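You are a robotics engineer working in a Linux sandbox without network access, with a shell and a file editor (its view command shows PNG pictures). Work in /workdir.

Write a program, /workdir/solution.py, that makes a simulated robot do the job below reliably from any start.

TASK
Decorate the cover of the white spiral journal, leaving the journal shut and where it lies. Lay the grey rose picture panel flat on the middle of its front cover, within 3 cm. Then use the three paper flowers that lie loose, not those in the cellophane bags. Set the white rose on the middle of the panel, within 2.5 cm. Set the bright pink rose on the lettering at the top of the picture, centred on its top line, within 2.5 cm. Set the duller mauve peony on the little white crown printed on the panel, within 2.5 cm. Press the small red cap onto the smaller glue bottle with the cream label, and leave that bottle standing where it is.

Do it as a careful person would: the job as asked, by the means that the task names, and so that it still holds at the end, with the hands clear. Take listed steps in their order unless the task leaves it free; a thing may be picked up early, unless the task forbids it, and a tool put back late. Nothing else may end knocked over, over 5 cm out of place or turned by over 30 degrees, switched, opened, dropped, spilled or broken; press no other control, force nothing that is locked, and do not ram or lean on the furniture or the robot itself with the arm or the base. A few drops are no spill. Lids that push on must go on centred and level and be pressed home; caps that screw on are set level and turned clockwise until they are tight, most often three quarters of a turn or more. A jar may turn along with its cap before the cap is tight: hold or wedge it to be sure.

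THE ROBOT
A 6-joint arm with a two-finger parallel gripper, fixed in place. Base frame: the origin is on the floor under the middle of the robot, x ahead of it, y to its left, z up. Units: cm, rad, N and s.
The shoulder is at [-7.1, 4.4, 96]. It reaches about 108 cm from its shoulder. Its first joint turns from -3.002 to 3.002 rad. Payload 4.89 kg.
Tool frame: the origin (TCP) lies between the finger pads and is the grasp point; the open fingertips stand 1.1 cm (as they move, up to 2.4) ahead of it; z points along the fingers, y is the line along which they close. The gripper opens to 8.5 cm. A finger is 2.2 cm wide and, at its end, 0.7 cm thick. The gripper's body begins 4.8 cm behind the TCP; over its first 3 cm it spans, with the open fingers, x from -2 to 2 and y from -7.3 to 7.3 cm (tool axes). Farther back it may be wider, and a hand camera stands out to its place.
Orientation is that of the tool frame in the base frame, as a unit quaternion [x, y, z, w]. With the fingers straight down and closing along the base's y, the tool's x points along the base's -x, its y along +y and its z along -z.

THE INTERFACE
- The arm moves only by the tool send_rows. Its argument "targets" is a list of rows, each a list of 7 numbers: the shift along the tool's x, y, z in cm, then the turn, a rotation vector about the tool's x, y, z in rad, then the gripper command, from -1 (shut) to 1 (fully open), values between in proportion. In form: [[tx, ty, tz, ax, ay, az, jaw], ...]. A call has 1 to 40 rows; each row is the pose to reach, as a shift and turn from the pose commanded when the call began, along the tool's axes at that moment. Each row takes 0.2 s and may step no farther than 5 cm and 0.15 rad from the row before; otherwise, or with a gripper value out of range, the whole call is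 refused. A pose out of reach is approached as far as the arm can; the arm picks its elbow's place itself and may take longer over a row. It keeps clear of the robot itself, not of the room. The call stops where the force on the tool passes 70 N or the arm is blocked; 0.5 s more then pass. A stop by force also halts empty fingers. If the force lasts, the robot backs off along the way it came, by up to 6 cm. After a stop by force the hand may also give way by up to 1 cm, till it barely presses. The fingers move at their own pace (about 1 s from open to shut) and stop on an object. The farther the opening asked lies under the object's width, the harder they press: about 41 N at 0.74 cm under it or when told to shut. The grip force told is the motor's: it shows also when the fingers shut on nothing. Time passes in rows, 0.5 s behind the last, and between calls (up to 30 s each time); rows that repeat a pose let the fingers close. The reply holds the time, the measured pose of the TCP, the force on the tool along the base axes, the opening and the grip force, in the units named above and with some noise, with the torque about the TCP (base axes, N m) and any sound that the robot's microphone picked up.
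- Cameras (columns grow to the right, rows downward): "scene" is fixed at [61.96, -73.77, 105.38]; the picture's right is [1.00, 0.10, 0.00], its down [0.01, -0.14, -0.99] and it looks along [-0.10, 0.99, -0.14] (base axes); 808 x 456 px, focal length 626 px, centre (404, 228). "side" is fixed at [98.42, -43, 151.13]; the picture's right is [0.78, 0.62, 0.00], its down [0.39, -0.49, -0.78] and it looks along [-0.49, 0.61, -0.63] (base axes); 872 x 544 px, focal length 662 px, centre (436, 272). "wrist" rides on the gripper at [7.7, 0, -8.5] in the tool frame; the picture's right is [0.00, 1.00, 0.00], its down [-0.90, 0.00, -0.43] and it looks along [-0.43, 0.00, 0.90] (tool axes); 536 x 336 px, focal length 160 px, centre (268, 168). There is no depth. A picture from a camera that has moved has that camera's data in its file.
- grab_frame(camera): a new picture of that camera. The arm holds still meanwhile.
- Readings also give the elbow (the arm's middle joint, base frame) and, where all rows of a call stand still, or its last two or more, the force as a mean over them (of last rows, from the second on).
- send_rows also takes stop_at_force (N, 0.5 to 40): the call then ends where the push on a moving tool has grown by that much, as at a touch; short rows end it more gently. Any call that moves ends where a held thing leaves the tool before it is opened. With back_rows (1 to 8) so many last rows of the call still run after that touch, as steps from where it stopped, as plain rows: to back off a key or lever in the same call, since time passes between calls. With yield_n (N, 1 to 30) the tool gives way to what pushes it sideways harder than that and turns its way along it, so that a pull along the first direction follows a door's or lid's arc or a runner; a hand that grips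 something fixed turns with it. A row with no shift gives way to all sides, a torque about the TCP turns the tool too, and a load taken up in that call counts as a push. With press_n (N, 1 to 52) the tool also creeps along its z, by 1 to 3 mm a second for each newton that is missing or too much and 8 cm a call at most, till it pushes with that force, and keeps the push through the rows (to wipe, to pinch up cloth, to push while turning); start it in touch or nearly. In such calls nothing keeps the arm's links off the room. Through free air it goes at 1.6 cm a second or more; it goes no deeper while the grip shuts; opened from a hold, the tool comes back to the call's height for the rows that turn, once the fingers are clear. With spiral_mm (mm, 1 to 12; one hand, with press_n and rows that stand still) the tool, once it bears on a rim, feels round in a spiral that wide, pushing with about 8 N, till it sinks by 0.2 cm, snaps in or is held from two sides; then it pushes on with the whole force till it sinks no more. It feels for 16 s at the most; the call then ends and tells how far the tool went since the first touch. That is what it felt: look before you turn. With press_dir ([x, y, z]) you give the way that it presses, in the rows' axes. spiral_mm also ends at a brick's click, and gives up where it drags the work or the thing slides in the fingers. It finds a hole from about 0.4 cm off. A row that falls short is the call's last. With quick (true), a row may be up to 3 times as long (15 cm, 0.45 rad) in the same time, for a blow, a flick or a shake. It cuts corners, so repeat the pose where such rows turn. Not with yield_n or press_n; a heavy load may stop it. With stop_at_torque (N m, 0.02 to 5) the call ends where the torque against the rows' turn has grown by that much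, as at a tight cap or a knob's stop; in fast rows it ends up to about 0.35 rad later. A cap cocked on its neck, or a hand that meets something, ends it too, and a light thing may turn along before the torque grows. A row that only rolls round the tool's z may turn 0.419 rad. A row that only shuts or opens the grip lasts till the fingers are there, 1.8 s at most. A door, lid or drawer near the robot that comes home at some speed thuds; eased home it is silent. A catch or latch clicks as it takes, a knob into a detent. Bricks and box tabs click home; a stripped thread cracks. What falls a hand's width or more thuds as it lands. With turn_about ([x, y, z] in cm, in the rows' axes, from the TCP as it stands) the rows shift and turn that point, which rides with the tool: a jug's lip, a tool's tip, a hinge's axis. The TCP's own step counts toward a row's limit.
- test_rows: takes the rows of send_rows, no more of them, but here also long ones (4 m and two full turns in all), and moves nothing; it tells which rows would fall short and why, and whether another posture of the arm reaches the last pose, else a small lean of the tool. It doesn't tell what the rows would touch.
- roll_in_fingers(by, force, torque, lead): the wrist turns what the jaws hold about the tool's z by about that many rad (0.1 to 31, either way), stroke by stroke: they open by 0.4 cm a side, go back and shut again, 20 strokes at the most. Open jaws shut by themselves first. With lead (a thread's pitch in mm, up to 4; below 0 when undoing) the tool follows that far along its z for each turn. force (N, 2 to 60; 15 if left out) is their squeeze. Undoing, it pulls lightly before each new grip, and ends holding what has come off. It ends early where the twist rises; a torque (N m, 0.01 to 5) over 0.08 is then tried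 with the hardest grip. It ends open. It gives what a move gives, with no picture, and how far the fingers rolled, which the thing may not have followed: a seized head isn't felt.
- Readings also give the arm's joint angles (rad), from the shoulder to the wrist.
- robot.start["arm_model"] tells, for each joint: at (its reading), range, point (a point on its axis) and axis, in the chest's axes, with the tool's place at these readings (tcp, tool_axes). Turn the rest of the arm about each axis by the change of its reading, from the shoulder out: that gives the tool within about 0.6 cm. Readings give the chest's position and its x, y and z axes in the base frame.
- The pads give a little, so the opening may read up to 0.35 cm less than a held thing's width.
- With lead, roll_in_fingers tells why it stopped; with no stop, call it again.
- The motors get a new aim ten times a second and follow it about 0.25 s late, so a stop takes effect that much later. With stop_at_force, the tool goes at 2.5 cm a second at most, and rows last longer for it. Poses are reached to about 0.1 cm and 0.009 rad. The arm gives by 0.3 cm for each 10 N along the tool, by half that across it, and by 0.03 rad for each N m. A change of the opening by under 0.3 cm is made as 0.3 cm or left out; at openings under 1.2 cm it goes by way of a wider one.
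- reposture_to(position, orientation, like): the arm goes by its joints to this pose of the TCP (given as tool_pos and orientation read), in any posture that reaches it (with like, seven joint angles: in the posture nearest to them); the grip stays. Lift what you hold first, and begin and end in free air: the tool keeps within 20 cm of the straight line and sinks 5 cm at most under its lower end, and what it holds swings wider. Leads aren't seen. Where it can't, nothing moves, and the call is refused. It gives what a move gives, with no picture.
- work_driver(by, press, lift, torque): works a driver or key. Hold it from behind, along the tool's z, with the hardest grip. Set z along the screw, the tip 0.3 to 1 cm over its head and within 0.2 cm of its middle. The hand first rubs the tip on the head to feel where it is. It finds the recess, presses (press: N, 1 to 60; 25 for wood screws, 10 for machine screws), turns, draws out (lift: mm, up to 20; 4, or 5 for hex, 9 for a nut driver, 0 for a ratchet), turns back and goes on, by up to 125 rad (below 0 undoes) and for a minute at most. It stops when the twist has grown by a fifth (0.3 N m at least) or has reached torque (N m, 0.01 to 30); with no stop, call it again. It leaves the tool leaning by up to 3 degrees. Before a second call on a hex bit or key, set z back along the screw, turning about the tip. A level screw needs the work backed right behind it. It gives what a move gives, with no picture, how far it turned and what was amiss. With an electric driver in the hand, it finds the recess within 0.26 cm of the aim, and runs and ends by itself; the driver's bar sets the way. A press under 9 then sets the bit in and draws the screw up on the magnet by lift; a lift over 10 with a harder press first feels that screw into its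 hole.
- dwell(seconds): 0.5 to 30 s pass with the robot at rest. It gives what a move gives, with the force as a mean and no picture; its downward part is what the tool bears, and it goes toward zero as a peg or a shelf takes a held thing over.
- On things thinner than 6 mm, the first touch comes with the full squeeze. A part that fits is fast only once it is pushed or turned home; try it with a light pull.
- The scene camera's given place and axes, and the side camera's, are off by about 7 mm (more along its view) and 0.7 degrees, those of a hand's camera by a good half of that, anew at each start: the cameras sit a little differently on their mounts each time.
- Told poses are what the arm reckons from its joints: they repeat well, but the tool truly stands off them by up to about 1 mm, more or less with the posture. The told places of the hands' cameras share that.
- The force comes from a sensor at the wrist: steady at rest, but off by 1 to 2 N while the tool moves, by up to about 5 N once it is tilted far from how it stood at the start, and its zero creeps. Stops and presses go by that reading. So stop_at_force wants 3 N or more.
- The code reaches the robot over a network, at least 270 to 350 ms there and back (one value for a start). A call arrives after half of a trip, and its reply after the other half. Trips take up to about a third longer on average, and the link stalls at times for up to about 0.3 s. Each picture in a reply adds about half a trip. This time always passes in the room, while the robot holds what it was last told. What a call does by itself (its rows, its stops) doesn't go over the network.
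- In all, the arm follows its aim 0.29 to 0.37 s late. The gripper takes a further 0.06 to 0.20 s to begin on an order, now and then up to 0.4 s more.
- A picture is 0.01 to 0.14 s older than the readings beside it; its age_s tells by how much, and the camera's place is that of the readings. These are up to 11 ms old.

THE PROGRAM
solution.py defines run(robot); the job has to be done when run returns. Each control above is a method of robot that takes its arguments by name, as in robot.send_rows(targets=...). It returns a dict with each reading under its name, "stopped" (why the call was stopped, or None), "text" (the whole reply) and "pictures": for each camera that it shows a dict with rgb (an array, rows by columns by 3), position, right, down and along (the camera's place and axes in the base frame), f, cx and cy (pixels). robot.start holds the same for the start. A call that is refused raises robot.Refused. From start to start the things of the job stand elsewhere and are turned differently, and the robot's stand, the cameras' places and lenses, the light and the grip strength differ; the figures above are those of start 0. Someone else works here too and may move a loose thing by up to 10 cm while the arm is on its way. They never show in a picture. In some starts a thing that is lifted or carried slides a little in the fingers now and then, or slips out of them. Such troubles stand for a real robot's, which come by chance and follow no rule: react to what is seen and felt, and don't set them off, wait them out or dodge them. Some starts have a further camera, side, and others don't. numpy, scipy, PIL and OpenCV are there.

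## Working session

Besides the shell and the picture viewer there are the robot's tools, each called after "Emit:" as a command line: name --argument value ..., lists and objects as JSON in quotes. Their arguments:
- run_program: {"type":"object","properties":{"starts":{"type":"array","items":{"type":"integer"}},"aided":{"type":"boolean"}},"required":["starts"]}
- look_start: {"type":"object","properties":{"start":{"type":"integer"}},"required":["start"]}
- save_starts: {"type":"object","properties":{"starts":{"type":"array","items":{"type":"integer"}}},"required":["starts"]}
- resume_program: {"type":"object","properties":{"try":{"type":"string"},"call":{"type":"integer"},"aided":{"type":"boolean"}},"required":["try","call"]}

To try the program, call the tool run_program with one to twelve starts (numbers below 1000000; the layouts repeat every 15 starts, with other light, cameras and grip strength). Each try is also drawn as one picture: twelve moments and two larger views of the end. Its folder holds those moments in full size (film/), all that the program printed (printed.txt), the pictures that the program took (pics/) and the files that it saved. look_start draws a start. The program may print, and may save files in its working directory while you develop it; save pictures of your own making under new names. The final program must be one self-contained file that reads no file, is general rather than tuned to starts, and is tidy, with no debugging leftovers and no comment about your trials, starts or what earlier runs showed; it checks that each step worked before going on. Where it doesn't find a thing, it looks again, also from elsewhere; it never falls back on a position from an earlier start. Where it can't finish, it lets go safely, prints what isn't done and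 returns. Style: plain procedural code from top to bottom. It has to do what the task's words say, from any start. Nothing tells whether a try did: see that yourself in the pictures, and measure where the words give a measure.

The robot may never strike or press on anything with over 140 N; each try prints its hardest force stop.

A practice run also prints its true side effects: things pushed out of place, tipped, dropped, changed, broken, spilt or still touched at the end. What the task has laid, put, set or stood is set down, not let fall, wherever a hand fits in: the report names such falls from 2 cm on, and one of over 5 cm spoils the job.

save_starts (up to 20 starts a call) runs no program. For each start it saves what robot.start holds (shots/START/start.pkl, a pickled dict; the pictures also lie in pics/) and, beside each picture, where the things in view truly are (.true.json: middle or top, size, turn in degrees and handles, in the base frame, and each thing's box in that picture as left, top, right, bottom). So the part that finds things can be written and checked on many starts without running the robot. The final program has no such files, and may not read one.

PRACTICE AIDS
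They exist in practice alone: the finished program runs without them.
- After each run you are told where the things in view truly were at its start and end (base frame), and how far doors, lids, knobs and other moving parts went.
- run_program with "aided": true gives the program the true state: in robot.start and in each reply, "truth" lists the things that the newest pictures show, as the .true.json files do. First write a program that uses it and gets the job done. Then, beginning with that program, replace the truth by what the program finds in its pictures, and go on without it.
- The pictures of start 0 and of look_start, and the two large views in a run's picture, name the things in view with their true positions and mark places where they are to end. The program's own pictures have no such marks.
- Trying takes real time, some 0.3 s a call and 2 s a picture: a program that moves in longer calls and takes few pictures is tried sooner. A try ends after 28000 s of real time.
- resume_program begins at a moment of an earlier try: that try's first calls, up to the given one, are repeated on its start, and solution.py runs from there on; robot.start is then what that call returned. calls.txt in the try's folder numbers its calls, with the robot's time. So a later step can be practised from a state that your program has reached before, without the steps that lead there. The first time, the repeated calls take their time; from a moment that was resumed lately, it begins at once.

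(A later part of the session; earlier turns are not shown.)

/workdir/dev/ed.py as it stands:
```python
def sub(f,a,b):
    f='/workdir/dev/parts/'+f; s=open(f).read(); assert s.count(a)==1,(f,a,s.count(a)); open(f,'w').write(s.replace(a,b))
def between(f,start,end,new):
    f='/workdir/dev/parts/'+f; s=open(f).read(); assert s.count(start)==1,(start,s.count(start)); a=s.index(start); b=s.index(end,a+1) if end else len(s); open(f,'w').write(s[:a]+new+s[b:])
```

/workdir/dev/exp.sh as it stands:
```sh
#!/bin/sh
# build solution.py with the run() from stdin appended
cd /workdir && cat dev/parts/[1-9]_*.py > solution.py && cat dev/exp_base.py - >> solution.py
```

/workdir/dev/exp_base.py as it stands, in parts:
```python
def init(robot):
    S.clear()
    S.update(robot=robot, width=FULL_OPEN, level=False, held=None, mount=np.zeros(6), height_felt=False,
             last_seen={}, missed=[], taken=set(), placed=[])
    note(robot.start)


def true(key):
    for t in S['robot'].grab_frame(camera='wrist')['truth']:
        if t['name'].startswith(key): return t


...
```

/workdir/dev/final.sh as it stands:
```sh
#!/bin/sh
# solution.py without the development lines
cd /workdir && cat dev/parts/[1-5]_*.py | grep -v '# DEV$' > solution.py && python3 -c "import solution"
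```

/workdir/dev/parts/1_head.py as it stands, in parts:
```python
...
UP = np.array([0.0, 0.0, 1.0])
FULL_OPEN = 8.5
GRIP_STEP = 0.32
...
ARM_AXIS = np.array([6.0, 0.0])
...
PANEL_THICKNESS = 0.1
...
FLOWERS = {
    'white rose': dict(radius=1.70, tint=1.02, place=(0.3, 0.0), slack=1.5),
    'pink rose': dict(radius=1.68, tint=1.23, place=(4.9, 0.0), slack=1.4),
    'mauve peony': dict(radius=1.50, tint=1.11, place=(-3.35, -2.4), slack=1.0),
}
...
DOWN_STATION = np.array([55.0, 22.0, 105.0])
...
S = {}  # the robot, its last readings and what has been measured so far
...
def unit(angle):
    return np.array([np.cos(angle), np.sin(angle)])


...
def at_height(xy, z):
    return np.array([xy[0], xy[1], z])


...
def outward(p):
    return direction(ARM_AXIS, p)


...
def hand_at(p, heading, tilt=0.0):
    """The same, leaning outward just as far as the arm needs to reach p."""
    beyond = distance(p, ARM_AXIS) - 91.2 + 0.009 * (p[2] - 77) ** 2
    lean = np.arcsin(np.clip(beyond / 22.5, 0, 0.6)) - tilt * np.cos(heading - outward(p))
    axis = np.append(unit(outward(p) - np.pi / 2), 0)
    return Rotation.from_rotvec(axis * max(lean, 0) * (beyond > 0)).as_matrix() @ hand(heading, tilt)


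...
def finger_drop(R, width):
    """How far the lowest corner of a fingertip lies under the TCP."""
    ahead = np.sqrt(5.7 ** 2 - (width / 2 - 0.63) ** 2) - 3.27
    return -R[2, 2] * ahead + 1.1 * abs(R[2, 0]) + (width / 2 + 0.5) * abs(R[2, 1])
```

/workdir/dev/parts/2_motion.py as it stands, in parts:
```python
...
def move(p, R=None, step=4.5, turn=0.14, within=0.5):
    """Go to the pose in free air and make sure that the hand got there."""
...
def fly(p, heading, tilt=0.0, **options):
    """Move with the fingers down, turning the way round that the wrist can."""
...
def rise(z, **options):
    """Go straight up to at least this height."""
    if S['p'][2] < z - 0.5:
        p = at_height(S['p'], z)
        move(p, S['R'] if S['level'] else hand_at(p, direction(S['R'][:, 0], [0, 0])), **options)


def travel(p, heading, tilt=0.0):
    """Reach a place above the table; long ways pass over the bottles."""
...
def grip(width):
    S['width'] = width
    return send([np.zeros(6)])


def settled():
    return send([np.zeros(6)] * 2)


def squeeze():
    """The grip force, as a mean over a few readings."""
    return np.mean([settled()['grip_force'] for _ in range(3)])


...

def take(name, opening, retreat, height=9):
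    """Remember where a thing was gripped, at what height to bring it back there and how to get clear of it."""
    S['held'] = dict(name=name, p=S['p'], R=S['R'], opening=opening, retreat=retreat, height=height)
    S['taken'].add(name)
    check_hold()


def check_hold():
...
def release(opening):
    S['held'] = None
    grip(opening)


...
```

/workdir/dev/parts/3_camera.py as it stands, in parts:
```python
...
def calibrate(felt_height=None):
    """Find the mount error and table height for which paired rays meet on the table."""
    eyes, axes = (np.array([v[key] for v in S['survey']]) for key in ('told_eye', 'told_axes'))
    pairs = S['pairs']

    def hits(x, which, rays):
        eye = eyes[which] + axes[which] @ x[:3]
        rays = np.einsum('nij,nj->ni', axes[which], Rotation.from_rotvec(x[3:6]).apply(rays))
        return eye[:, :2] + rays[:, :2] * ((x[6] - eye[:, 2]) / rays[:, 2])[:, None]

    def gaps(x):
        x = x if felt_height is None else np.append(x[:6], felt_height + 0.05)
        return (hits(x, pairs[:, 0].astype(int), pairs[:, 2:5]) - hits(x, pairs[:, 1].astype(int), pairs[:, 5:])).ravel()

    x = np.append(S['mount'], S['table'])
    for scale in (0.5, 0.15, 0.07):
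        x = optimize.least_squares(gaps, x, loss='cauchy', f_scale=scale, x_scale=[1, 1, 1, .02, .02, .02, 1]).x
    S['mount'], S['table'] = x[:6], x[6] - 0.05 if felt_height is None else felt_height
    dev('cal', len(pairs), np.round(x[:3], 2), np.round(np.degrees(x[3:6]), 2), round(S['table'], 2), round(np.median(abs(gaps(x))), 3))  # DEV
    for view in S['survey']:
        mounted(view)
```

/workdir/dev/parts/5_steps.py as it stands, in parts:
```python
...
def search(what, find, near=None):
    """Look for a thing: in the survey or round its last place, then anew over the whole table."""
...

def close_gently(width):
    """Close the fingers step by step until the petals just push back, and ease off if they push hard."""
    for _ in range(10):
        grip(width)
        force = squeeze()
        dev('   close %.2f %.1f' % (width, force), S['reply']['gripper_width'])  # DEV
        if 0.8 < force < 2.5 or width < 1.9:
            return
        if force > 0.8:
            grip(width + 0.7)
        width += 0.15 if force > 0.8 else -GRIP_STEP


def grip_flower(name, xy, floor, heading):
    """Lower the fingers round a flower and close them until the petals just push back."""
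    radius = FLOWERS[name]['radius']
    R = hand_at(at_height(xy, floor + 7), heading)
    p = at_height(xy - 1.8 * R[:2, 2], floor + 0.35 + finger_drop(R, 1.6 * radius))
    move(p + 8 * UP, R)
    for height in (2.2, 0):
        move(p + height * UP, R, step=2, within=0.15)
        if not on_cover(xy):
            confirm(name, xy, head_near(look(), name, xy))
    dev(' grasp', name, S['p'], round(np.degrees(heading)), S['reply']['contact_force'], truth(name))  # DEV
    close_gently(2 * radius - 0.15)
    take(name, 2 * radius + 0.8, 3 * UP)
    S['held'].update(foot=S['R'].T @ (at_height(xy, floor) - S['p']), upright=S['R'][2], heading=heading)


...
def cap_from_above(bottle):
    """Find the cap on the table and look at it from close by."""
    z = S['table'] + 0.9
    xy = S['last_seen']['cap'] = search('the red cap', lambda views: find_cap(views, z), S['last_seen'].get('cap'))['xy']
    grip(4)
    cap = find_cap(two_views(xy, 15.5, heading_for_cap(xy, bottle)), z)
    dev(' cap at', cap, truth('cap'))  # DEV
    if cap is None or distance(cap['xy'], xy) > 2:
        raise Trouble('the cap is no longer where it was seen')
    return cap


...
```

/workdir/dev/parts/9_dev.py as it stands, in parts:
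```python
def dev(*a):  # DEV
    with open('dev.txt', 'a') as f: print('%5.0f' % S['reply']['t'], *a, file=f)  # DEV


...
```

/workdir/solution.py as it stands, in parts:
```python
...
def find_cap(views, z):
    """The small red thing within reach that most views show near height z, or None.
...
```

Emit:
run_program --starts '[2005,2000,2001]' --aided true

```text
start 2005: the program ran to its end; ended at 226 s after 144 calls; force stops 0; side effects: rose white broken; picture: runs/064_start2005/film.png
truly, at the start (base frame, cm): rose picture panel middle [46.0, 54.0, 75.1], turned -90.0 degrees; front of the white journal top [96.0, 21.2, 77.0], turned -90.0 degrees; full-blown white paper rose middle [82.9, 37.5, 76.0], turned -90.0 degrees; full-blown pink paper rose middle [83.7, 40.8, 76.0], turned -90.0 degrees; back of the picture panel, along its top edge top [51.4, 54.0, 75.0], turned 90.0 degrees; paper peony middle [60.4, 40.8, 76.0], turned -90.0 degrees; lower right corner of the picture panel top [42.4, 51.2, 75.1], turned -90.0 degrees; paper glue bottle middle [37.5, -8.1, 80.6], turned 132.0 degrees
truly, at the end (base frame, cm): rose picture panel middle [46.0, 54.0, 75.1], turned -90.0 degrees; front of the white journal top [96.0, 21.2, 77.0], turned -90.0 degrees; full-blown white paper rose middle [83.8, 36.5, 76.0], turned -89.0 degrees; full-blown pink paper rose middle [83.7, 40.6, 76.0], turned -101.0 degrees; back of the picture panel, along its top edge top [51.4, 54.0, 75.0], turned 90.0 degrees; paper peony middle [60.2, 40.8, 76.0], turned -95.0 degrees; lower right corner of the picture panel top [42.4, 51.2, 75.1], turned -90.0 degrees; paper glue bottle middle [37.5, -8.1, 80.6], turned 132.0 degrees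; black card offcut middle [61.5, 57.0, 75.0], its own corners [[59.5, 62.1, 75.0], [61.8, 51.5, 75.0], [63.5, 51.9, 75.0], [61.3, 62.5, 75.0]], 100% lying open; white card offcut middle [57.5, 58.0, 75.0], its own corners [[57.2, 63.0, 75.0], [56.5, 53.0, 75.0], [57.9, 53.0, 75.0], [58.6, 62.9, 75.0]], 100% lying open; large cream paper rose middle [81.0, 44.5, 76.1], turned -33.0 degrees; large cream paper rose middle [82.3, 48.4, 75.9], turned -106.0 degrees; large deep pink paper rose middle [84.3, 44.8, 76.1], turned -90.0 degrees; bag of deep pink roses middle [84.2, 47.4, 75.8]; card sheet middle [70.9, 21.1, 75.2], its own corners [[56.7, 31.8, 75.2], [57.2, 9.8, 75.2], [85.2, 10.4, 75.2], [84.6, 32.4, 75.2]], 100% lying open; large deep pink paper rose middle [85.3, 48.3, 75.9], turned 96.0 degrees

start 2000: the program ran to its end; ended at 227 s after 144 calls; force stops 0; side effects: rose pink broken; rose white broken; rose mauve broken; picture: runs/064_start2000/film.png
truly, at the start (base frame, cm): rose picture panel middle [37.9, 53.4, 75.1], turned -90.0 degrees; front of the white journal top [91.0, 21.2, 77.0], turned -90.0 degrees; full-blown white paper rose middle [77.9, 37.5, 76.0], turned -90.0 degrees; full-blown pink paper rose middle [78.7, 40.8, 76.0], turned -90.0 degrees; back of the picture panel, along its top edge top [43.3, 53.4, 75.0], turned 90.0 degrees; paper peony middle [62.3, 39.9, 76.0], turned -90.0 degrees; lower right corner of the picture panel top [34.3, 50.6, 75.1], turned -90.0 degrees; paper glue bottle middle [47.9, 2.6, 80.6], turned 63.0 degrees; white card offcut middle [52.5, 58.0, 75.0], its own corners [[52.2, 63.0, 75.0], [51.5, 53.1, 75.0], [52.9, 53.0, 75.0], [53.6, 62.9, 75.0]], 100% lying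 open; black card offcut middle [56.5, 57.0, 75.0], its own corners [[54.5, 62.1, 75.0], [56.8, 51.5, 75.0], [58.5, 51.9, 75.0], [56.3, 62.5, 75.0]], 100% lying open; brown journal cover middle [63.0, 75.0, 76.7], turned to -0.0 degrees (shut 0.0, open 180.0); first chipboard page of the brown journal middle [63.0, 75.2, 76.5], turned to -0.0 degrees (shut 0.0, open 180.0)
truly, at the end (base frame, cm): rose picture panel middle [37.9, 53.4, 75.1], turned -90.0 degrees; front of the white journal top [91.0, 21.2, 77.0], turned -90.0 degrees; full-blown white paper rose middle [78.0, 37.4, 76.0], turned -92.0 degrees; full-blown pink paper rose middle [78.7, 40.7, 76.0], turned -118.0 degrees; back of the picture panel, along its top edge top [43.3, 53.4, 75.0], turned 90.0 degrees; paper peony middle [62.1, 39.9, 76.1], turned -93.0 degrees; lower right corner of the picture panel top [34.3, 50.6, 75.1], turned -90.0 degrees; paper glue bottle middle [47.9, 2.6, 80.6], turned 63.0 degrees; large cream paper rose middle [75.9, 44.6, 76.1], turned -33.0 degrees; large cream paper rose middle [77.3, 48.5, 75.9], turned -106.0 degrees; black card offcut middle [56.5, 57.0, 75.0], its own corners [[54.5, 62.1, 75.0], [56.8, 51.5, 75.0], [58.5, 51.9, 75.0], [56.3, 62.5, 75.0]], 100% lying open; large deep pink paper rose middle [79.3, 44.8, 76.1], turned -91.0 degrees; bag of deep pink roses middle [79.2, 47.4, 75.8]; large deep pink paper rose middle [80.3, 48.3, 75.9], turned 95.0 degrees; white card offcut middle [52.5, 58.0, 75.0], its own corners [[52.2, 63.0, 75.0], [51.5, 53.1, 75.0], [52.9, 53.0, 75.0], [53.6, 62.9, 75.0]], 100% lying open; medium deep pink paper rose middle [82.3, 45.1, 76.0], turned -60.0 degrees
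truly, parts that move: brown journal cover turns from 0 (shut) to 180 (open) degrees: -0 at the start, -0 to -0 on the way, -0 at the end; first chipboard page of the brown journal turns from 0 (shut) to 180 (open) degrees: -0 at the start, -0 to -0 on the way, -0 at the end

start 2001: the program ran to its end; ended at 228 s after 144 calls; force stops 0; side effects: rose mauve broken; picture: runs/064_start2001/film.png
truly, at the start (base frame, cm): rose picture panel middle [41.0, 52.8, 75.1], turned -90.0 degrees; front of the white journal top [96.0, 21.2, 77.0], turned -90.0 degrees; full-blown white paper rose middle [82.9, 37.5, 76.0], turned -90.0 degrees; full-blown pink paper rose middle [83.7, 40.8, 76.0], turned -90.0 degrees; back of the picture panel, along its top edge top [46.4, 52.8, 75.0], turned 90.0 degrees; paper peony middle [64.4, 36.9, 76.0], turned -90.0 degrees; lower right corner of the picture panel top [37.4, 50.0, 75.1], turned -90.0 degrees; paper glue bottle middle [36.1, 0.0, 80.6], turned -90.0 degrees; red nozzle cap middle [49.0, -5.0, 76.4], turned -90.0 degrees; small pale pink paper rose middle [71.6, -5.1, 75.9], turned 89.0 degrees; tacky glue bottle middle [72.0, -28.0, 81.5], turned 85.0 degrees; ivory paper rosebud middle [70.6, -2.6, 75.7], turned -12.0 degrees; small pale pink paper rose middle [72.8, -2.2, 75.9], turned -120.0 degrees; pale pink paper rosebud middle [73.9, -4.2, 75.8], turned 155.0 degrees; small pale pink paper rose middle [75.0, -6.2, 75.9], turned 96.0 degrees; small pale pink paper rose middle [74.6, -1.2, 76.4], turned 119.0 degrees
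truly, at the end (base frame, cm): rose picture panel middle [41.0, 52.8, 75.1], turned -90.0 degrees; front of the white journal top [96.0, 21.2, 77.0], turned -90.0 degrees; full-blown white paper rose middle [83.5, 37.0, 76.0], turned -79.0 degrees; full-blown pink paper rose middle [83.7, 40.8, 76.0], turned -96.0 degrees; back of the picture panel, along its top edge top [46.4, 52.8, 75.0], turned 90.0 degrees; paper peony middle [64.4, 36.9, 76.1], turned -89.0 degrees; lower right corner of the picture panel top [37.4, 50.0, 75.1], turned -90.0 degrees; paper glue bottle middle [36.1, 0.0, 80.6], turned -90.0 degrees; large cream paper rose middle [81.0, 44.5, 76.1], turned -33.0 degrees; black card offcut middle [61.5, 57.0, 75.0], its own corners [[59.5, 62.1, 75.0], [61.8, 51.5, 75.0], [63.5, 51.9, 75.0], [61.3, 62.5, 75.0]], 100% lying open; card sheet middle [70.9, 21.1, 75.2], its own corners [[56.7, 31.8, 75.2], [57.2, 9.8, 75.2], [85.2, 10.4, 75.2], [84.6, 32.4, 75.2]], 100% lying open; large cream paper rose middle [82.3, 48.4, 75.9], turned -106.0 degrees; large deep pink paper rose middle [84.3, 44.8, 76.1], turned -90.0 degrees; white card offcut middle [57.5, 58.0, 75.0], its own corners [[57.2, 63.0, 75.0], [56.5, 53.0, 75.0], [57.9, 53.0, 75.0], [58.6, 62.9, 75.0]], 100% lying open; bag of deep pink roses middle [84.2, 47.4, 75.8]; large deep pink paper rose middle [85.3, 48.3, 75.9], turned 96.0 degrees
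```

```bash
cd /workdir/runs; for s in 2005 2000 2001; do echo == $s; cut -c7- 064_start$s/dev.txt; done
```

```text
== 2005
white rose 66 -90.0
  3.25 0.0 0.1 0.0 0.1 | 3.25 3.25 3.25 3.25 
  3.12 0.1 0.2 0.0 0.2 | 3.12 3.12 3.12 3.12 
  2.99 0.0 0.6 0.6 1.2 | 2.99 2.99 2.99 2.99 LEFT
  2.86 2.5 0.5 0.3 0.4 | 2.76 2.73 2.73 2.73 LEFT
  2.73 1.1 0.1 0.6 0.4 | 2.73 2.73 2.73 2.73 
  2.60 1.0 0.3 0.7 0.4 | 2.60 2.65 2.65 2.65 LEFT
  2.47 3.1 1.2 1.4 1.5 | 2.44 2.44 2.44 2.44 LEFT
  2.34 0.1 12.0 0.0 0.1 | 3.20 2.68 2.37 2.37 LEFT
pink rose 94 -90.0
  3.21 0.1 0.1 0.1 0.1 | 3.25 3.25 3.25 3.25 
  3.08 0.1 0.2 0.3 0.0 | 3.04 3.07 3.07 3.04 
  2.95 0.7 0.0 0.3 0.8 | 2.96 2.96 2.96 2.99 
  2.82 0.1 0.4 0.7 0.5 | 2.89 2.89 2.89 2.89 LEFT
  2.69 3.0 2.3 2.2 1.8 | 2.52 2.52 2.52 2.52 
  2.56 4.0 4.0 4.2 3.7 | 2.37 2.37 2.37 2.37 
  2.43 4.5 4.3 3.9 3.7 | 2.37 2.37 2.37 2.37 
  2.30 6.3 3.7 3.8 4.0 | 2.73 2.21 2.21 2.21 LEFT
mauve peony 6 -90.0
  2.85 0.0 0.1 0.1 0.1 | 2.83 2.83 2.83 2.83 
  2.72 0.8 0.1 0.8 0.9 | 2.76 2.76 2.76 2.76 
  2.59 1.4 0.7 0.3 0.7 | 2.60 2.60 2.60 2.60 
  2.46 5.5 0.9 0.9 0.9 | 2.68 2.47 2.47 2.47 LEFT
  2.33 4.4 0.8 0.6 1.3 | 2.68 2.39 2.39 2.39 LEFT
  2.20 7.6 0.1 5.0 1.9 | 2.52 3.20 2.37 2.24 LEFT
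  2.07 0.8 10.2 10.8 3.0 | 2.60 2.47 2.39 2.52 LEFT
  1.94 7.2 7.3 7.0 7.6 | 2.47 1.87 1.87 1.87 LEFT
== 2000
white rose 67 -90.0
  3.25 0.2 0.1 0.0 0.1 | 3.24 3.24 3.24 3.24 
  3.12 0.0 0.4 0.7 0.0 | 3.16 3.16 3.16 3.16 
  2.99 0.2 0.3 0.3 0.1 | 3.04 3.04 3.04 3.04 LEFT
  2.86 1.0 0.8 0.7 0.9 | 2.88 2.84 2.84 2.84 
  2.73 1.1 0.5 0.9 1.0 | 2.80 2.80 2.80 2.80 LEFT
  2.60 2.5 2.4 2.3 2.6 | 2.48 2.48 2.48 2.48 
  2.47 6.7 7.1 1.9 1.4 | 2.52 2.52 2.44 2.44 LEFT
  2.34 4.8 2.6 1.9 2.0 | 2.48 2.32 2.32 2.32 LEFT
pink rose 76 -90.0
  3.21 0.6 0.6 0.3 0.1 | 3.20 3.20 3.20 3.20 
  3.08 0.4 0.5 0.5 0.5 | 3.12 3.12 3.12 3.12 
  2.95 1.3 1.0 1.0 1.3 | 2.92 2.92 2.92 2.92 
  2.82 3.3 1.0 0.5 1.1 | 2.92 2.92 2.92 2.92 LEFT
  2.69 2.3 1.0 1.2 1.0 | 2.72 2.72 2.72 2.72 LEFT
  2.56 1.4 1.1 0.9 1.6 | 2.64 2.64 2.64 2.64 LEFT
  2.43 2.1 1.1 0.7 1.1 | 2.52 2.48 2.48 2.48 LEFT
  2.30 12.9 5.2 2.0 1.2 | 2.24 2.32 2.40 2.40 LEFT
mauve peony -24 -90.0
  2.85 0.1 0.0 0.1 0.1 | 2.88 2.88 2.88 2.88 
  2.72 0.8 1.1 0.4 0.0 | 2.72 2.72 2.72 2.72 
  2.59 1.5 0.3 0.2 0.5 | 2.64 2.60 2.60 2.60 
  2.46 4.2 1.4 1.1 1.4 | 2.64 2.36 2.36 2.36 LEFT
  2.33 3.2 1.1 1.1 1.5 | 2.36 2.32 2.32 2.32 
  2.20 8.5 3.8 10.7 1.8 | 2.52 2.64 2.52 2.28 LEFT
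  2.07 13.1 3.0 2.9 2.5 | 2.48 2.12 2.12 2.12 LEFT
  1.94 0.1 8.8 0.5 3.1 | 1.80 2.40 2.64 2.44 LEFT
== 2001
white rose 74 -90.0
  3.25 0.0 0.0 0.0 0.0 | 3.25 3.25 3.25 3.25 
  3.12 0.5 0.5 0.6 0.3 | 3.16 3.16 3.16 3.16 
  2.99 0.7 0.1 1.1 0.9 | 2.93 2.93 2.93 2.93 
  2.86 2.3 1.6 0.7 0.5 | 2.84 2.84 2.75 2.75 LEFT
  2.73 1.6 0.4 0.3 1.0 | 2.64 2.64 2.64 2.64 
  2.60 0.8 0.7 1.0 0.6 | 2.61 2.61 2.61 2.61 LEFT
  2.47 1.4 0.4 1.3 0.4 | 2.52 2.52 2.52 2.52 LEFT
  2.34 0.5 1.0 0.6 0.8 | 2.41 2.41 2.41 2.41 LEFT
pink rose 100 -90.0
  3.21 0.0 0.0 0.0 0.1 | 3.19 3.19 3.19 3.19 
  3.08 0.5 0.1 0.2 0.2 | 3.07 3.07 3.07 3.07 
  2.95 0.2 0.0 0.8 0.3 | 2.96 2.99 2.99 2.99 LEFT
  2.82 1.1 0.4 0.7 0.4 | 2.81 2.81 2.81 2.81 
  2.69 1.4 0.9 1.9 1.1 | 2.64 2.64 2.64 2.64 
  2.56 6.8 2.0 2.5 2.2 | 2.84 2.55 2.55 2.55 LEFT
  2.43 4.1 2.1 2.0 0.9 | 2.75 2.49 2.49 2.49 LEFT
  2.30 7.2 2.2 2.0 2.3 | 2.55 2.35 2.41 2.35 LEFT
mauve peony 28 -90.0
  2.85 0.0 0.1 0.0 0.1 | 2.84 2.84 2.84 2.84 
  2.72 0.4 0.8 0.8 0.8 | 2.81 2.75 2.75 2.75 
  2.59 1.7 0.9 1.4 0.5 | 2.64 2.61 2.61 2.61 
  2.46 3.0 1.7 1.3 1.2 | 2.49 2.44 2.44 2.44 
  2.33 7.2 2.6 2.3 1.9 | 2.73 2.75 2.35 2.35 LEFT
  2.20 11.0 8.4 9.9 10.6 | 2.64 2.67 2.55 2.61 LEFT
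  2.07 5.9 8.1 9.2 12.2 | 2.52 2.44 2.49 2.44 LEFT
  1.94 8.7 3.7 3.3 3.4 | 2.29 2.00 2.00 2.00 LEFT
```

```bash
cd /workdir/dev; python3 - <<'E'
from ed import *
between('2_motion.py','def squeeze():','def take(','''def pushes_back(force=0.35):
    """Whether the grip force passes this level in one of a few readings."""
    return any(settled()['grip_force'] > force for _ in range(6))


def holding():
    """Whether something is between the fingers; a soft hold that has gone slack is tightened once."""
    if S['width'] == 0:
        return settled()['gripper_width'] > PANEL_THICKNESS / 2
    if pushes_back():
        return True
    dev('   tighten')  # DEV
    grip(S['width'] - GRIP_STEP)
    return pushes_back()


''')
between('5_steps.py','def close_gently(width):','def grip_flower(','''def close_gently(width):
    """Close the fingers step by step until the petals just push back; a deeper squeeze would crush them."""
    grip(width)
    felt = pushes_back(1.2)
    while not felt and S['width'] > 2:
        grip(S['width'] - GRIP_STEP)
        dev('   close %.2f' % S['width'], S['reply']['grip_force'], S['reply']['gripper_width'])  # DEV
        felt = pushes_back()


''')
sub('5_steps.py','close_gently(2 * radius - 0.15)','close_gently(2 * radius - 0.18)')
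sub('5_steps.py','"""Lower the fingers round a flower and close them until the petals just push back."""','"""Lower the fingers round a flower, making sure on the way that it is still there, and take it."""')
E
cat > exp_carry.py <<'E'
def run(robot):
    init(robot); S['table'] = 75.0; S['cover'] = dict(xy=np.array([200., 0]), yaw=0)
    rise(100); fly(at_height(ARM_AXIS + 55 * unit(outward(S['p'])), DOWN_STATION[2]), 0); fly(DOWN_STATION, 0)
    rng = np.random.default_rng(int(abs(robot.start['tool_pos'][0] * 100)))
    for name, key in 2 * [('white rose', 'full-blown white'), ('pink rose', 'full-blown pink'), ('mauve peony', 'paper peony')]:
      try:
        grip(FULL_OPEN); travel(np.array([70., 35, 105]), 0)
        t = true(key)
        xy = np.array(t['centre'][:2]); radius = FLOWERS[name]['radius']; floor = 75.2
        if name == 'mauve peony': xy = xy + 1.9 * unit(np.radians(t['yaw'] + 180))
        heading = {'white rose': np.radians(rng.uniform(50, 110)), 'pink rose': np.radians(rng.uniform(75, 100)), 'mauve peony': rng.uniform(-0.5, 0.5)}[name]
        grip(2 * radius + 1.5)
        R = hand_at(at_height(xy, floor + 7), heading)
        p = at_height(xy - 1.8 * R[:2, 2], floor + 0.35 + finger_drop(R, 1.6 * radius))
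        travel(p + 8 * UP, heading); move(p, R, step=2, within=0.15)
        dev('==', name)
        close_gently(2 * radius - 0.18); take(name, 2 * radius + 0.8, 3 * UP)
        for q, h, step in ((p + 4.3 * UP, heading, 2), (np.array([72, 20, p[2] + 5]), 0.5, 3), (p + 4.3 * UP, heading, 3), (p + 0.2 * UP, heading, 1)):
            move(q, hand_at(q - 4 * UP, h), step, within=0.2); check_hold()
        release(2 * radius + 0.8); move(S['p'] + 6 * UP)
      except Trouble as t:
        dev('TROUBLE', t); S['held'] = None
E
cat > carrystat.sh <<'E'
#!/bin/sh
for R in $(ls /workdir/runs | tail -$1); do echo -n "$R"; python3 - /workdir/runs/$R/dev.txt <<'P'
import sys,re
o=''
for l in open(sys.argv[1]):
    w=l.split()
    if w[1] in('==','grasp'): o+='\n   '+w[2]
    elif w[1]=='close': o+=' c%s(%s,%s)'%tuple(w[2:5])
    elif w[1]=='tighten': o+=' T'
    elif w[1]=='STOP': o+=' STOP'
    elif w[1] in('hold','LOST') and ('rose' in l or 'peony' in l):
        m=re.search(r'([\d.]+) *\] ([\d.]+) ([\d.]+)( TRUE \[.*?, ([\d.]+)\].*tilt (\S+))?',l)
        o+=' %s%s'%('LOST' if w[1]=='LOST' else '',m.group(3))+('/%.1f/%s'%(float(m.group(1))-float(m.group(5)),m.group(6)) if m.group(4) else '')
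    elif w[1]=='TROUBLE': o+=' ['+' '.join(w[2:])[:40]+']'
print(o)
P
done
E
sh exp.sh < exp_carry.py
```

```text
(no output)
```

Emit:
run_program --starts '[2000,2001,2002,2005]' --aided true

```text
start 2000: the program ran to its end; ended at 301 s after 202 calls; force stops 0; side effects: none; picture: runs/065_start2000/film.png
truly, at the start (base frame, cm): rose picture panel middle [37.9, 53.4, 75.1], turned -90.0 degrees; front of the white journal top [91.0, 21.2, 77.0], turned -90.0 degrees; full-blown white paper rose middle [77.9, 37.5, 76.0], turned -90.0 degrees; full-blown pink paper rose middle [78.7, 40.8, 76.0], turned -90.0 degrees; back of the picture panel, along its top edge top [43.3, 53.4, 75.0], turned 90.0 degrees; paper peony middle [62.3, 39.9, 76.0], turned -90.0 degrees; lower right corner of the picture panel top [34.3, 50.6, 75.1], turned -90.0 degrees; paper glue bottle middle [47.9, 2.6, 80.6], turned 63.0 degrees; white card offcut middle [52.5, 58.0, 75.0], its own corners [[52.2, 63.0, 75.0], [51.5, 53.1, 75.0], [52.9, 53.0, 75.0], [53.6, 62.9, 75.0]], 100% lying open; black card offcut middle [56.5, 57.0, 75.0], its own corners [[54.5, 62.1, 75.0], [56.8, 51.5, 75.0], [58.5, 51.9, 75.0], [56.3, 62.5, 75.0]], 100% lying open; brown journal cover middle [63.0, 75.0, 76.7], turned to -0.0 degrees (shut 0.0, open 180.0); first chipboard page of the brown journal middle [63.0, 75.2, 76.5], turned to -0.0 degrees (shut 0.0, open 180.0)
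truly, at the end (base frame, cm): rose picture panel middle [37.9, 53.4, 75.1], turned -90.0 degrees; front of the white journal top [91.0, 21.2, 77.0], turned -90.0 degrees; full-blown white paper rose middle [78.2, 37.5, 76.0], turned -89.0 degrees; full-blown pink paper rose middle [78.6, 40.9, 76.0], turned -98.0 degrees; back of the picture panel, along its top edge top [43.3, 53.4, 75.0], turned 90.0 degrees; paper peony middle [62.4, 39.9, 76.0], turned -86.0 degrees; lower right corner of the picture panel top [34.3, 50.6, 75.1], turned -90.0 degrees; paper glue bottle middle [47.9, 2.6, 80.6], turned 63.0 degrees; large cream paper rose middle [76.0, 44.8, 76.1], turned -31.0 degrees; large cream paper rose middle [77.3, 48.4, 75.9], turned -103.0 degrees; black card offcut middle [56.5, 57.0, 75.0], its own corners [[54.5, 62.1, 75.0], [56.8, 51.5, 75.0], [58.5, 51.9, 75.0], [56.3, 62.5, 75.0]], 100% lying open; large deep pink paper rose middle [79.5, 44.9, 76.1], turned -87.0 degrees; bag of deep pink roses middle [79.3, 47.5, 75.8]; large deep pink paper rose middle [80.4, 48.4, 75.9], turned 98.0 degrees; white card offcut middle [52.5, 58.0, 75.0], its own corners [[52.2, 63.0, 75.0], [51.5, 53.1, 75.0], [52.9, 53.0, 75.0], [53.6, 62.9, 75.0]], 100% lying open; medium deep pink paper rose middle [82.5, 45.4, 76.0], turned -57.0 degrees
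truly, parts that move: brown journal cover turns from 0 (shut) to 180 (open) degrees: -0 at the start, -0 to -0 on the way, -0 at the end; first chipboard page of the brown journal turns from 0 (shut) to 180 (open) degrees: -0 at the start, -0 to -0 on the way, -0 at the end; white journal cover turns from 0 (shut) to 180 (open) degrees: -0 at the start, -0 to -0 on the way, -0 at the end; first chipboard page of the white journal turns from 0 (shut) to 180 (open) degrees: -0 at the start, -0 to -0 on the way, -0 at the end; second chipboard page of the white journal turns from 0 (shut) to 180 (open) degrees: -0 at the start, -0 to -0 on the way, -0 at the end; third chipboard page of the white journal turns from 0 (shut) to 180 (open) degrees: -0 at the start, -0 to -0 on the way, -0 at the end

start 2001: the program ran to its end; ended at 317 s after 211 calls; force stops 0; side effects: none; picture: runs/065_start2001/film.png
truly, at the start (base frame, cm): rose picture panel middle [41.0, 52.8, 75.1], turned -90.0 degrees; front of the white journal top [96.0, 21.2, 77.0], turned -90.0 degrees; full-blown white paper rose middle [82.9, 37.5, 76.0], turned -90.0 degrees; full-blown pink paper rose middle [83.7, 40.8, 76.0], turned -90.0 degrees; back of the picture panel, along its top edge top [46.4, 52.8, 75.0], turned 90.0 degrees; paper peony middle [64.4, 36.9, 76.0], turned -90.0 degrees; lower right corner of the picture panel top [37.4, 50.0, 75.1], turned -90.0 degrees; paper glue bottle middle [36.1, 0.0, 80.6], turned -90.0 degrees; red nozzle cap middle [49.0, -5.0, 76.4], turned -90.0 degrees; small pale pink paper rose middle [71.6, -5.1, 75.9], turned 89.0 degrees; tacky glue bottle middle [72.0, -28.0, 81.5], turned 85.0 degrees; ivory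 paper rosebud middle [70.6, -2.6, 75.7], turned -12.0 degrees; small pale pink paper rose middle [72.8, -2.2, 75.9], turned -120.0 degrees; pale pink paper rosebud middle [73.9, -4.2, 75.8], turned 155.0 degrees; small pale pink paper rose middle [75.0, -6.2, 75.9], turned 96.0 degrees; small pale pink paper rose middle [74.6, -1.2, 76.4], turned 119.0 degrees
truly, at the end (base frame, cm): rose picture panel middle [41.0, 52.8, 75.1], turned -90.0 degrees; front of the white journal top [96.0, 21.2, 77.0], turned -90.0 degrees; full-blown white paper rose middle [80.9, 34.2, 76.0], turned -94.0 degrees; full-blown pink paper rose middle [83.9, 40.7, 76.0], turned -99.0 degrees; back of the picture panel, along its top edge top [46.4, 52.8, 75.0], turned 90.0 degrees; paper peony middle [64.4, 36.9, 76.0], turned -88.0 degrees; lower right corner of the picture panel top [37.4, 50.0, 75.1], turned -90.0 degrees; paper glue bottle middle [36.1, 0.0, 80.6], turned -90.0 degrees; large cream paper rose middle [81.0, 44.5, 76.1], turned -33.0 degrees; black card offcut middle [61.5, 57.0, 75.0], its own corners [[59.5, 62.1, 75.0], [61.8, 51.5, 75.0], [63.5, 51.9, 75.0], [61.3, 62.5, 75.0]], 100% lying open; card sheet middle [70.9, 21.1, 75.2], its own corners [[56.7, 31.8, 75.2], [57.2, 9.8, 75.2], [85.2, 10.4, 75.2], [84.6, 32.4, 75.2]], 100% lying open; large cream paper rose middle [82.3, 48.4, 75.9], turned -106.0 degrees; large deep pink paper rose middle [84.3, 44.8, 76.1], turned -90.0 degrees; white card offcut middle [57.5, 58.0, 75.0], its own corners [[57.2, 63.0, 75.0], [56.5, 53.0, 75.0], [57.9, 53.0, 75.0], [58.6, 62.9, 75.0]], 100% lying open; bag of deep pink roses middle [84.2, 47.4, 75.8]; large deep pink paper rose middle [85.3, 48.3, 75.9], turned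 96.0 degrees

start 2002: the program ran to its end; ended at 295 s after 205 calls; force stops 0; side effects: none; picture: runs/065_start2002/film.png
truly, at the start (base frame, cm): rose picture panel middle [40.1, 54.9, 75.1], turned -90.0 degrees; front of the white journal top [96.0, 21.2, 77.0], turned -90.0 degrees; full-blown white paper rose middle [82.9, 37.5, 76.0], turned -90.0 degrees; full-blown pink paper rose middle [83.7, 40.8, 76.0], turned -90.0 degrees; back of the picture panel, along its top edge top [45.5, 54.9, 75.0], turned 90.0 degrees; paper peony middle [92.4, 37.4, 76.0], turned -90.0 degrees; lower right corner of the picture panel top [36.5, 52.1, 75.1], turned -90.0 degrees; paper glue bottle middle [31.0, 13.0, 80.6], turned -178.0 degrees; card sheet middle [70.9, 21.1, 75.2], its own corners [[56.6, 31.8, 75.2], [57.2, 9.8, 75.2], [85.2, 10.5, 75.2], [84.6, 32.5, 75.2]], 100% lying open; red nozzle cap middle [49.0, -5.0, 76.4], turned -90.0 degrees; craft mat middle [79.2, 15.9, 75.1], turned -90.0 degrees
truly, at the end (base frame, cm): rose picture panel middle [40.1, 54.9, 75.1], turned -90.0 degrees; front of the white journal top [96.0, 21.2, 77.0], turned -90.0 degrees; full-blown white paper rose middle [82.9, 37.5, 76.0], turned -86.0 degrees; full-blown pink paper rose middle [83.7, 40.8, 76.0], turned -94.0 degrees; back of the picture panel, along its top edge top [45.5, 54.9, 75.0], turned 90.0 degrees; paper peony middle [92.4, 37.5, 76.1], turned -86.0 degrees; lower right corner of the picture panel top [36.5, 52.1, 75.1], turned -90.0 degrees; paper glue bottle middle [31.0, 13.0, 80.6], turned -178.0 degrees; medium deep pink paper rose middle [87.3, 45.1, 76.0], turned -59.0 degrees; large deep pink paper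 rose middle [84.3, 44.8, 76.1], turned -90.0 degrees; empty cellophane bag middle [95.4, 47.8, 75.4]; small pale pink paper rose middle [88.2, 48.5, 75.7], turned 15.0 degrees; large deep pink paper rose middle [85.3, 48.3, 75.9], turned 96.0 degrees; bag of deep pink roses middle [84.2, 47.4, 75.8]; large cream paper rose middle [80.9, 44.5, 76.1], turned -32.0 degrees; large cream paper rose middle [82.3, 48.4, 75.9], turned -106.0 degrees

start 2005: the program ran to its end; ended at 317 s after 213 calls; force stops 0; side effects: none; picture: runs/065_start2005/film.png
truly, at the start (base frame, cm): rose picture panel middle [46.0, 54.0, 75.1], turned -90.0 degrees; front of the white journal top [96.0, 21.2, 77.0], turned -90.0 degrees; full-blown white paper rose middle [82.9, 37.5, 76.0], turned -90.0 degrees; full-blown pink paper rose middle [83.7, 40.8, 76.0], turned -90.0 degrees; back of the picture panel, along its top edge top [51.4, 54.0, 75.0], turned 90.0 degrees; paper peony middle [60.4, 40.8, 76.0], turned -90.0 degrees; lower right corner of the picture panel top [42.4, 51.2, 75.1], turned -90.0 degrees; paper glue bottle middle [37.5, -8.1, 80.6], turned 132.0 degrees
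truly, at the end (base frame, cm): rose picture panel middle [46.0, 54.0, 75.1], turned -90.0 degrees; front of the white journal top [96.0, 21.2, 77.0], turned -90.0 degrees; full-blown white paper rose middle [83.3, 37.3, 76.0], turned -90.0 degrees; full-blown pink paper rose middle [72.5, 22.0, 76.0], turned -160.0 degrees; back of the picture panel, along its top edge top [51.4, 54.0, 75.0], turned 90.0 degrees; paper peony middle [61.1, 37.4, 76.1], turned -94.0 degrees; lower right corner of the picture panel top [42.4, 51.2, 75.1], turned -90.0 degrees; paper glue bottle middle [37.5, -8.1, 80.6], turned 132.0 degrees; black card offcut middle [61.5, 57.0, 75.0], its own corners [[59.5, 62.1, 75.0], [61.8, 51.5, 75.0], [63.5, 51.9, 75.0], [61.3, 62.5, 75.0]], 100% lying open; white card offcut middle [57.5, 58.0, 75.0], its own corners [[57.2, 63.0, 75.0], [56.5, 53.0, 75.0], [57.9, 53.0, 75.0], [58.6, 62.9, 75.0]], 100% lying open; large cream paper rose middle [81.0, 44.5, 76.1], turned -33.0 degrees; card sheet middle [70.9, 21.1, 75.2], its own corners [[56.7, 31.8, 75.2], [57.2, 9.8, 75.2], [85.2, 10.4, 75.2], [84.6, 32.4, 75.2]], 100% lying open; large cream paper rose middle [82.3, 48.4, 75.9], turned -106.0 degrees; large deep pink paper rose middle [84.3, 44.8, 76.1], turned -90.0 degrees; bag of deep pink roses middle [84.2, 47.4, 75.8]; large deep pink paper rose middle [85.3, 48.3, 75.9], turned 96.0 degrees
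```

```bash
cd /workdir/dev; sh carrystat.sh 4
```

```text
065_start2000
   white c2.90(0.9,2.8) 0.9/2.0/0 1.5/2.0/0 0.9/2.0/0 0.6/2.0/0 0.4/2.0/0
   pink c2.86(1.0,2.96) 0.9/2.0/2 1.4/1.9/2 1.0/1.9/2 0.6/2.0/2 0.7/1.9/2
   mauve c2.50(1.4,2.48) 0.7/1.9/0 1.1/1.8/0 0.7/1.9/0 1.4/1.9/0 1.0/1.9/0
   white c2.90(1.3,2.8) 1.7/1.9/0 2.0/1.9/0 2.1/1.9/0 1.9/1.9/0 1.6/1.9/0
   pink c2.86(0.5,2.88) 0.6/2.0/1 0.9/2.0/0 0.7/2.0/1 0.7/1.9/1 0.4/2.0/1
   mauve c2.50(2.9,2.64) 0.9/1.9/0 0.6/1.9/0 0.4/1.9/0 0.9/2.0/0 0.6/2.0/0
065_start2001
   white c2.90(1.0,2.87) 1.7/1.9/0 1.6/1.9/0 0.9/2.0/0 1.4/2.0/0 1.4/1.9/1
   pink c2.86(0.2,2.84) 1.0/1.9/3 0.6/1.9/4 0.5/1.9/4 1.0/1.9/4 0.6/1.8/4
   mauve c2.50(0.0,2.75) 1.9/2.0/0 1.7/1.9/0 1.2/1.9/1 2.0/2.0/0 0.9/2.0/1
   white c2.90(1.1,2.87) 0.6/2.0/1 0.6/2.0/1 1.1/2.0/1 STOP T LOST0.0/6.2/0 [the white rose is not in the fingers]
   pink c2.86(0.6,2.93) 0.5/1.9/3 0.5/1.9/3 0.6/1.8/3 0.4/1.9/3 0.7/1.9/3
   mauve c2.50(0.9,3.36) 1.3/1.9/0 0.7/1.9/0 1.0/2.0/0 0.8/1.9/0 0.9/2.0/0
065_start2002
   white c2.90(2.2,2.92) 1.4/1.9/0 1.5/1.9/0 1.3/1.8/0 1.7/1.9/0 1.6/2.0/0
   pink c2.86(0.4,2.84) 1.1/1.9/2 1.4/1.9/2 0.5/1.8/2 0.4/1.8/2 0.7/1.9/2
   mauve c2.50(1.3,2.6) 0.4/2.1/0 0.7/2.1/2 0.5/1.9/10 0.6/2.1/1 0.7/2.0/1
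   white c2.90(6.5,2.84) 1.0/2.0/0 0.9/2.0/0 0.5/2.0/0 0.8/2.0/0 0.7/1.9/0
   pink c2.86(0.9,2.84) 0.6/1.8/4 STOP T LOST0.0/5.5/0 [the pink rose is not in the fingers]
   mauve c2.50(1.8,2.6) 1.0/2.1/0 0.9/2.0/2 0.9/1.9/10 0.7/2.1/2 1.2/2.0/1
065_start2005
   white c2.90(1.1,2.83) 1.0/1.9/0 0.8/1.9/1 0.8/2.0/0 0.8/1.8/1 1.4/1.9/1
   pink c2.86(1.8,2.76) 1.0/1.9/1 STOP T LOST0.0/6.2/0 [the pink rose is not in the fingers]
   mauve c2.50(4.8,2.68) 0.9/2.0/0 1.2/1.9/0 STOP T LOST0.0/6.7/0 [the mauve peony is not in the fingers]
   white c2.90(1.2,2.76) 1.7/1.9/1 1.5/1.8/1 1.2/1.9/1 1.3/1.9/0 1.7/1.9/0
   pink c2.86(0.5,2.83) 1.0/1.8/4 0.6/1.9/4 0.9/2.0/4 T LOST0.1/6.1/1 [the pink rose is not in the fingers]
   mauve c2.50(5.1,2.73) 1.3/2.0/0 1.6/1.9/0 1.4/1.9/1 1.2/1.9/0 1.4/1.9/1
```

```bash
cd /workdir/dev; python3 - <<'E'
from ed import *
sub('3_camera.py','''        return (hits(x, pairs[:, 0].astype(int), pairs[:, 2:5]) - hits(x, pairs[:, 1].astype(int), pairs[:, 5:])).ravel()
''','''        return np.ravel(hits(x, first, pairs[:, 2:5]) - hits(x, second, pairs[:, 5:]))
''')
sub('3_camera.py','''    pairs = S['pairs']

    def hits''','''    pairs = S['pairs']
    first, second = pairs[:, :2].astype(int).T

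    def hits''')
sub('5_steps.py','''    xy = S['last_seen']['cap'] = search('the red cap', lambda views: find_cap(views, z), S['last_seen'].get('cap'))['xy']
''','''    xy = search('the red cap', lambda views: find_cap(views, z), S['last_seen'].get('cap'))['xy']
    S['last_seen']['cap'] = xy
''')
E
sh final.sh; cd ..; awk 'length>120{print FILENAME": "FNR": "length}' solution.py; python3 - <<'E'
s=open('/workdir/solution.py').read()
import re
print([m.start() for m in re.finditer(r'\n\n\n\n',s)], s.count('\n'), repr(s[-120:]))
for i,l in enumerate(s.split('\n')):
    if l.startswith('# -----'): print(i, repr(s.split('\n')[i-2:i+2]))
E
```

```text
[] 1217 "anel', *FLOWERS, 'cap') if not done.get(name)]\n    print('Not done: ' + ', '.join(missing) if missing else 'All done.')\n"
59 ['', '', '# ---------------------------------------------------------------- geometry', '']
118 ['', '', '# ---------------------------------------------------------------- motion', '']
252 ['', '', '# ---------------------------------------------------------------- camera', '']
364 ['', '', '# ---------------------------------------------------------------- finding flat things', '']
469 ['', '', '# ---------------------------------------------------------------- finding flowers', '']
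570 ['', '', '# ---------------------------------------------------------------- finding the cap and the bottle', '']
665 ['', '', '# ---------------------------------------------------------------- searching', '']
732 ['', '', '# ---------------------------------------------------------------- the panel', '']
876 ['', '', '# ---------------------------------------------------------------- the flowers', '']
983 ['', '', '# ---------------------------------------------------------------- the cap', '']
1171 ['', '', '# ---------------------------------------------------------------- the job', '']
```

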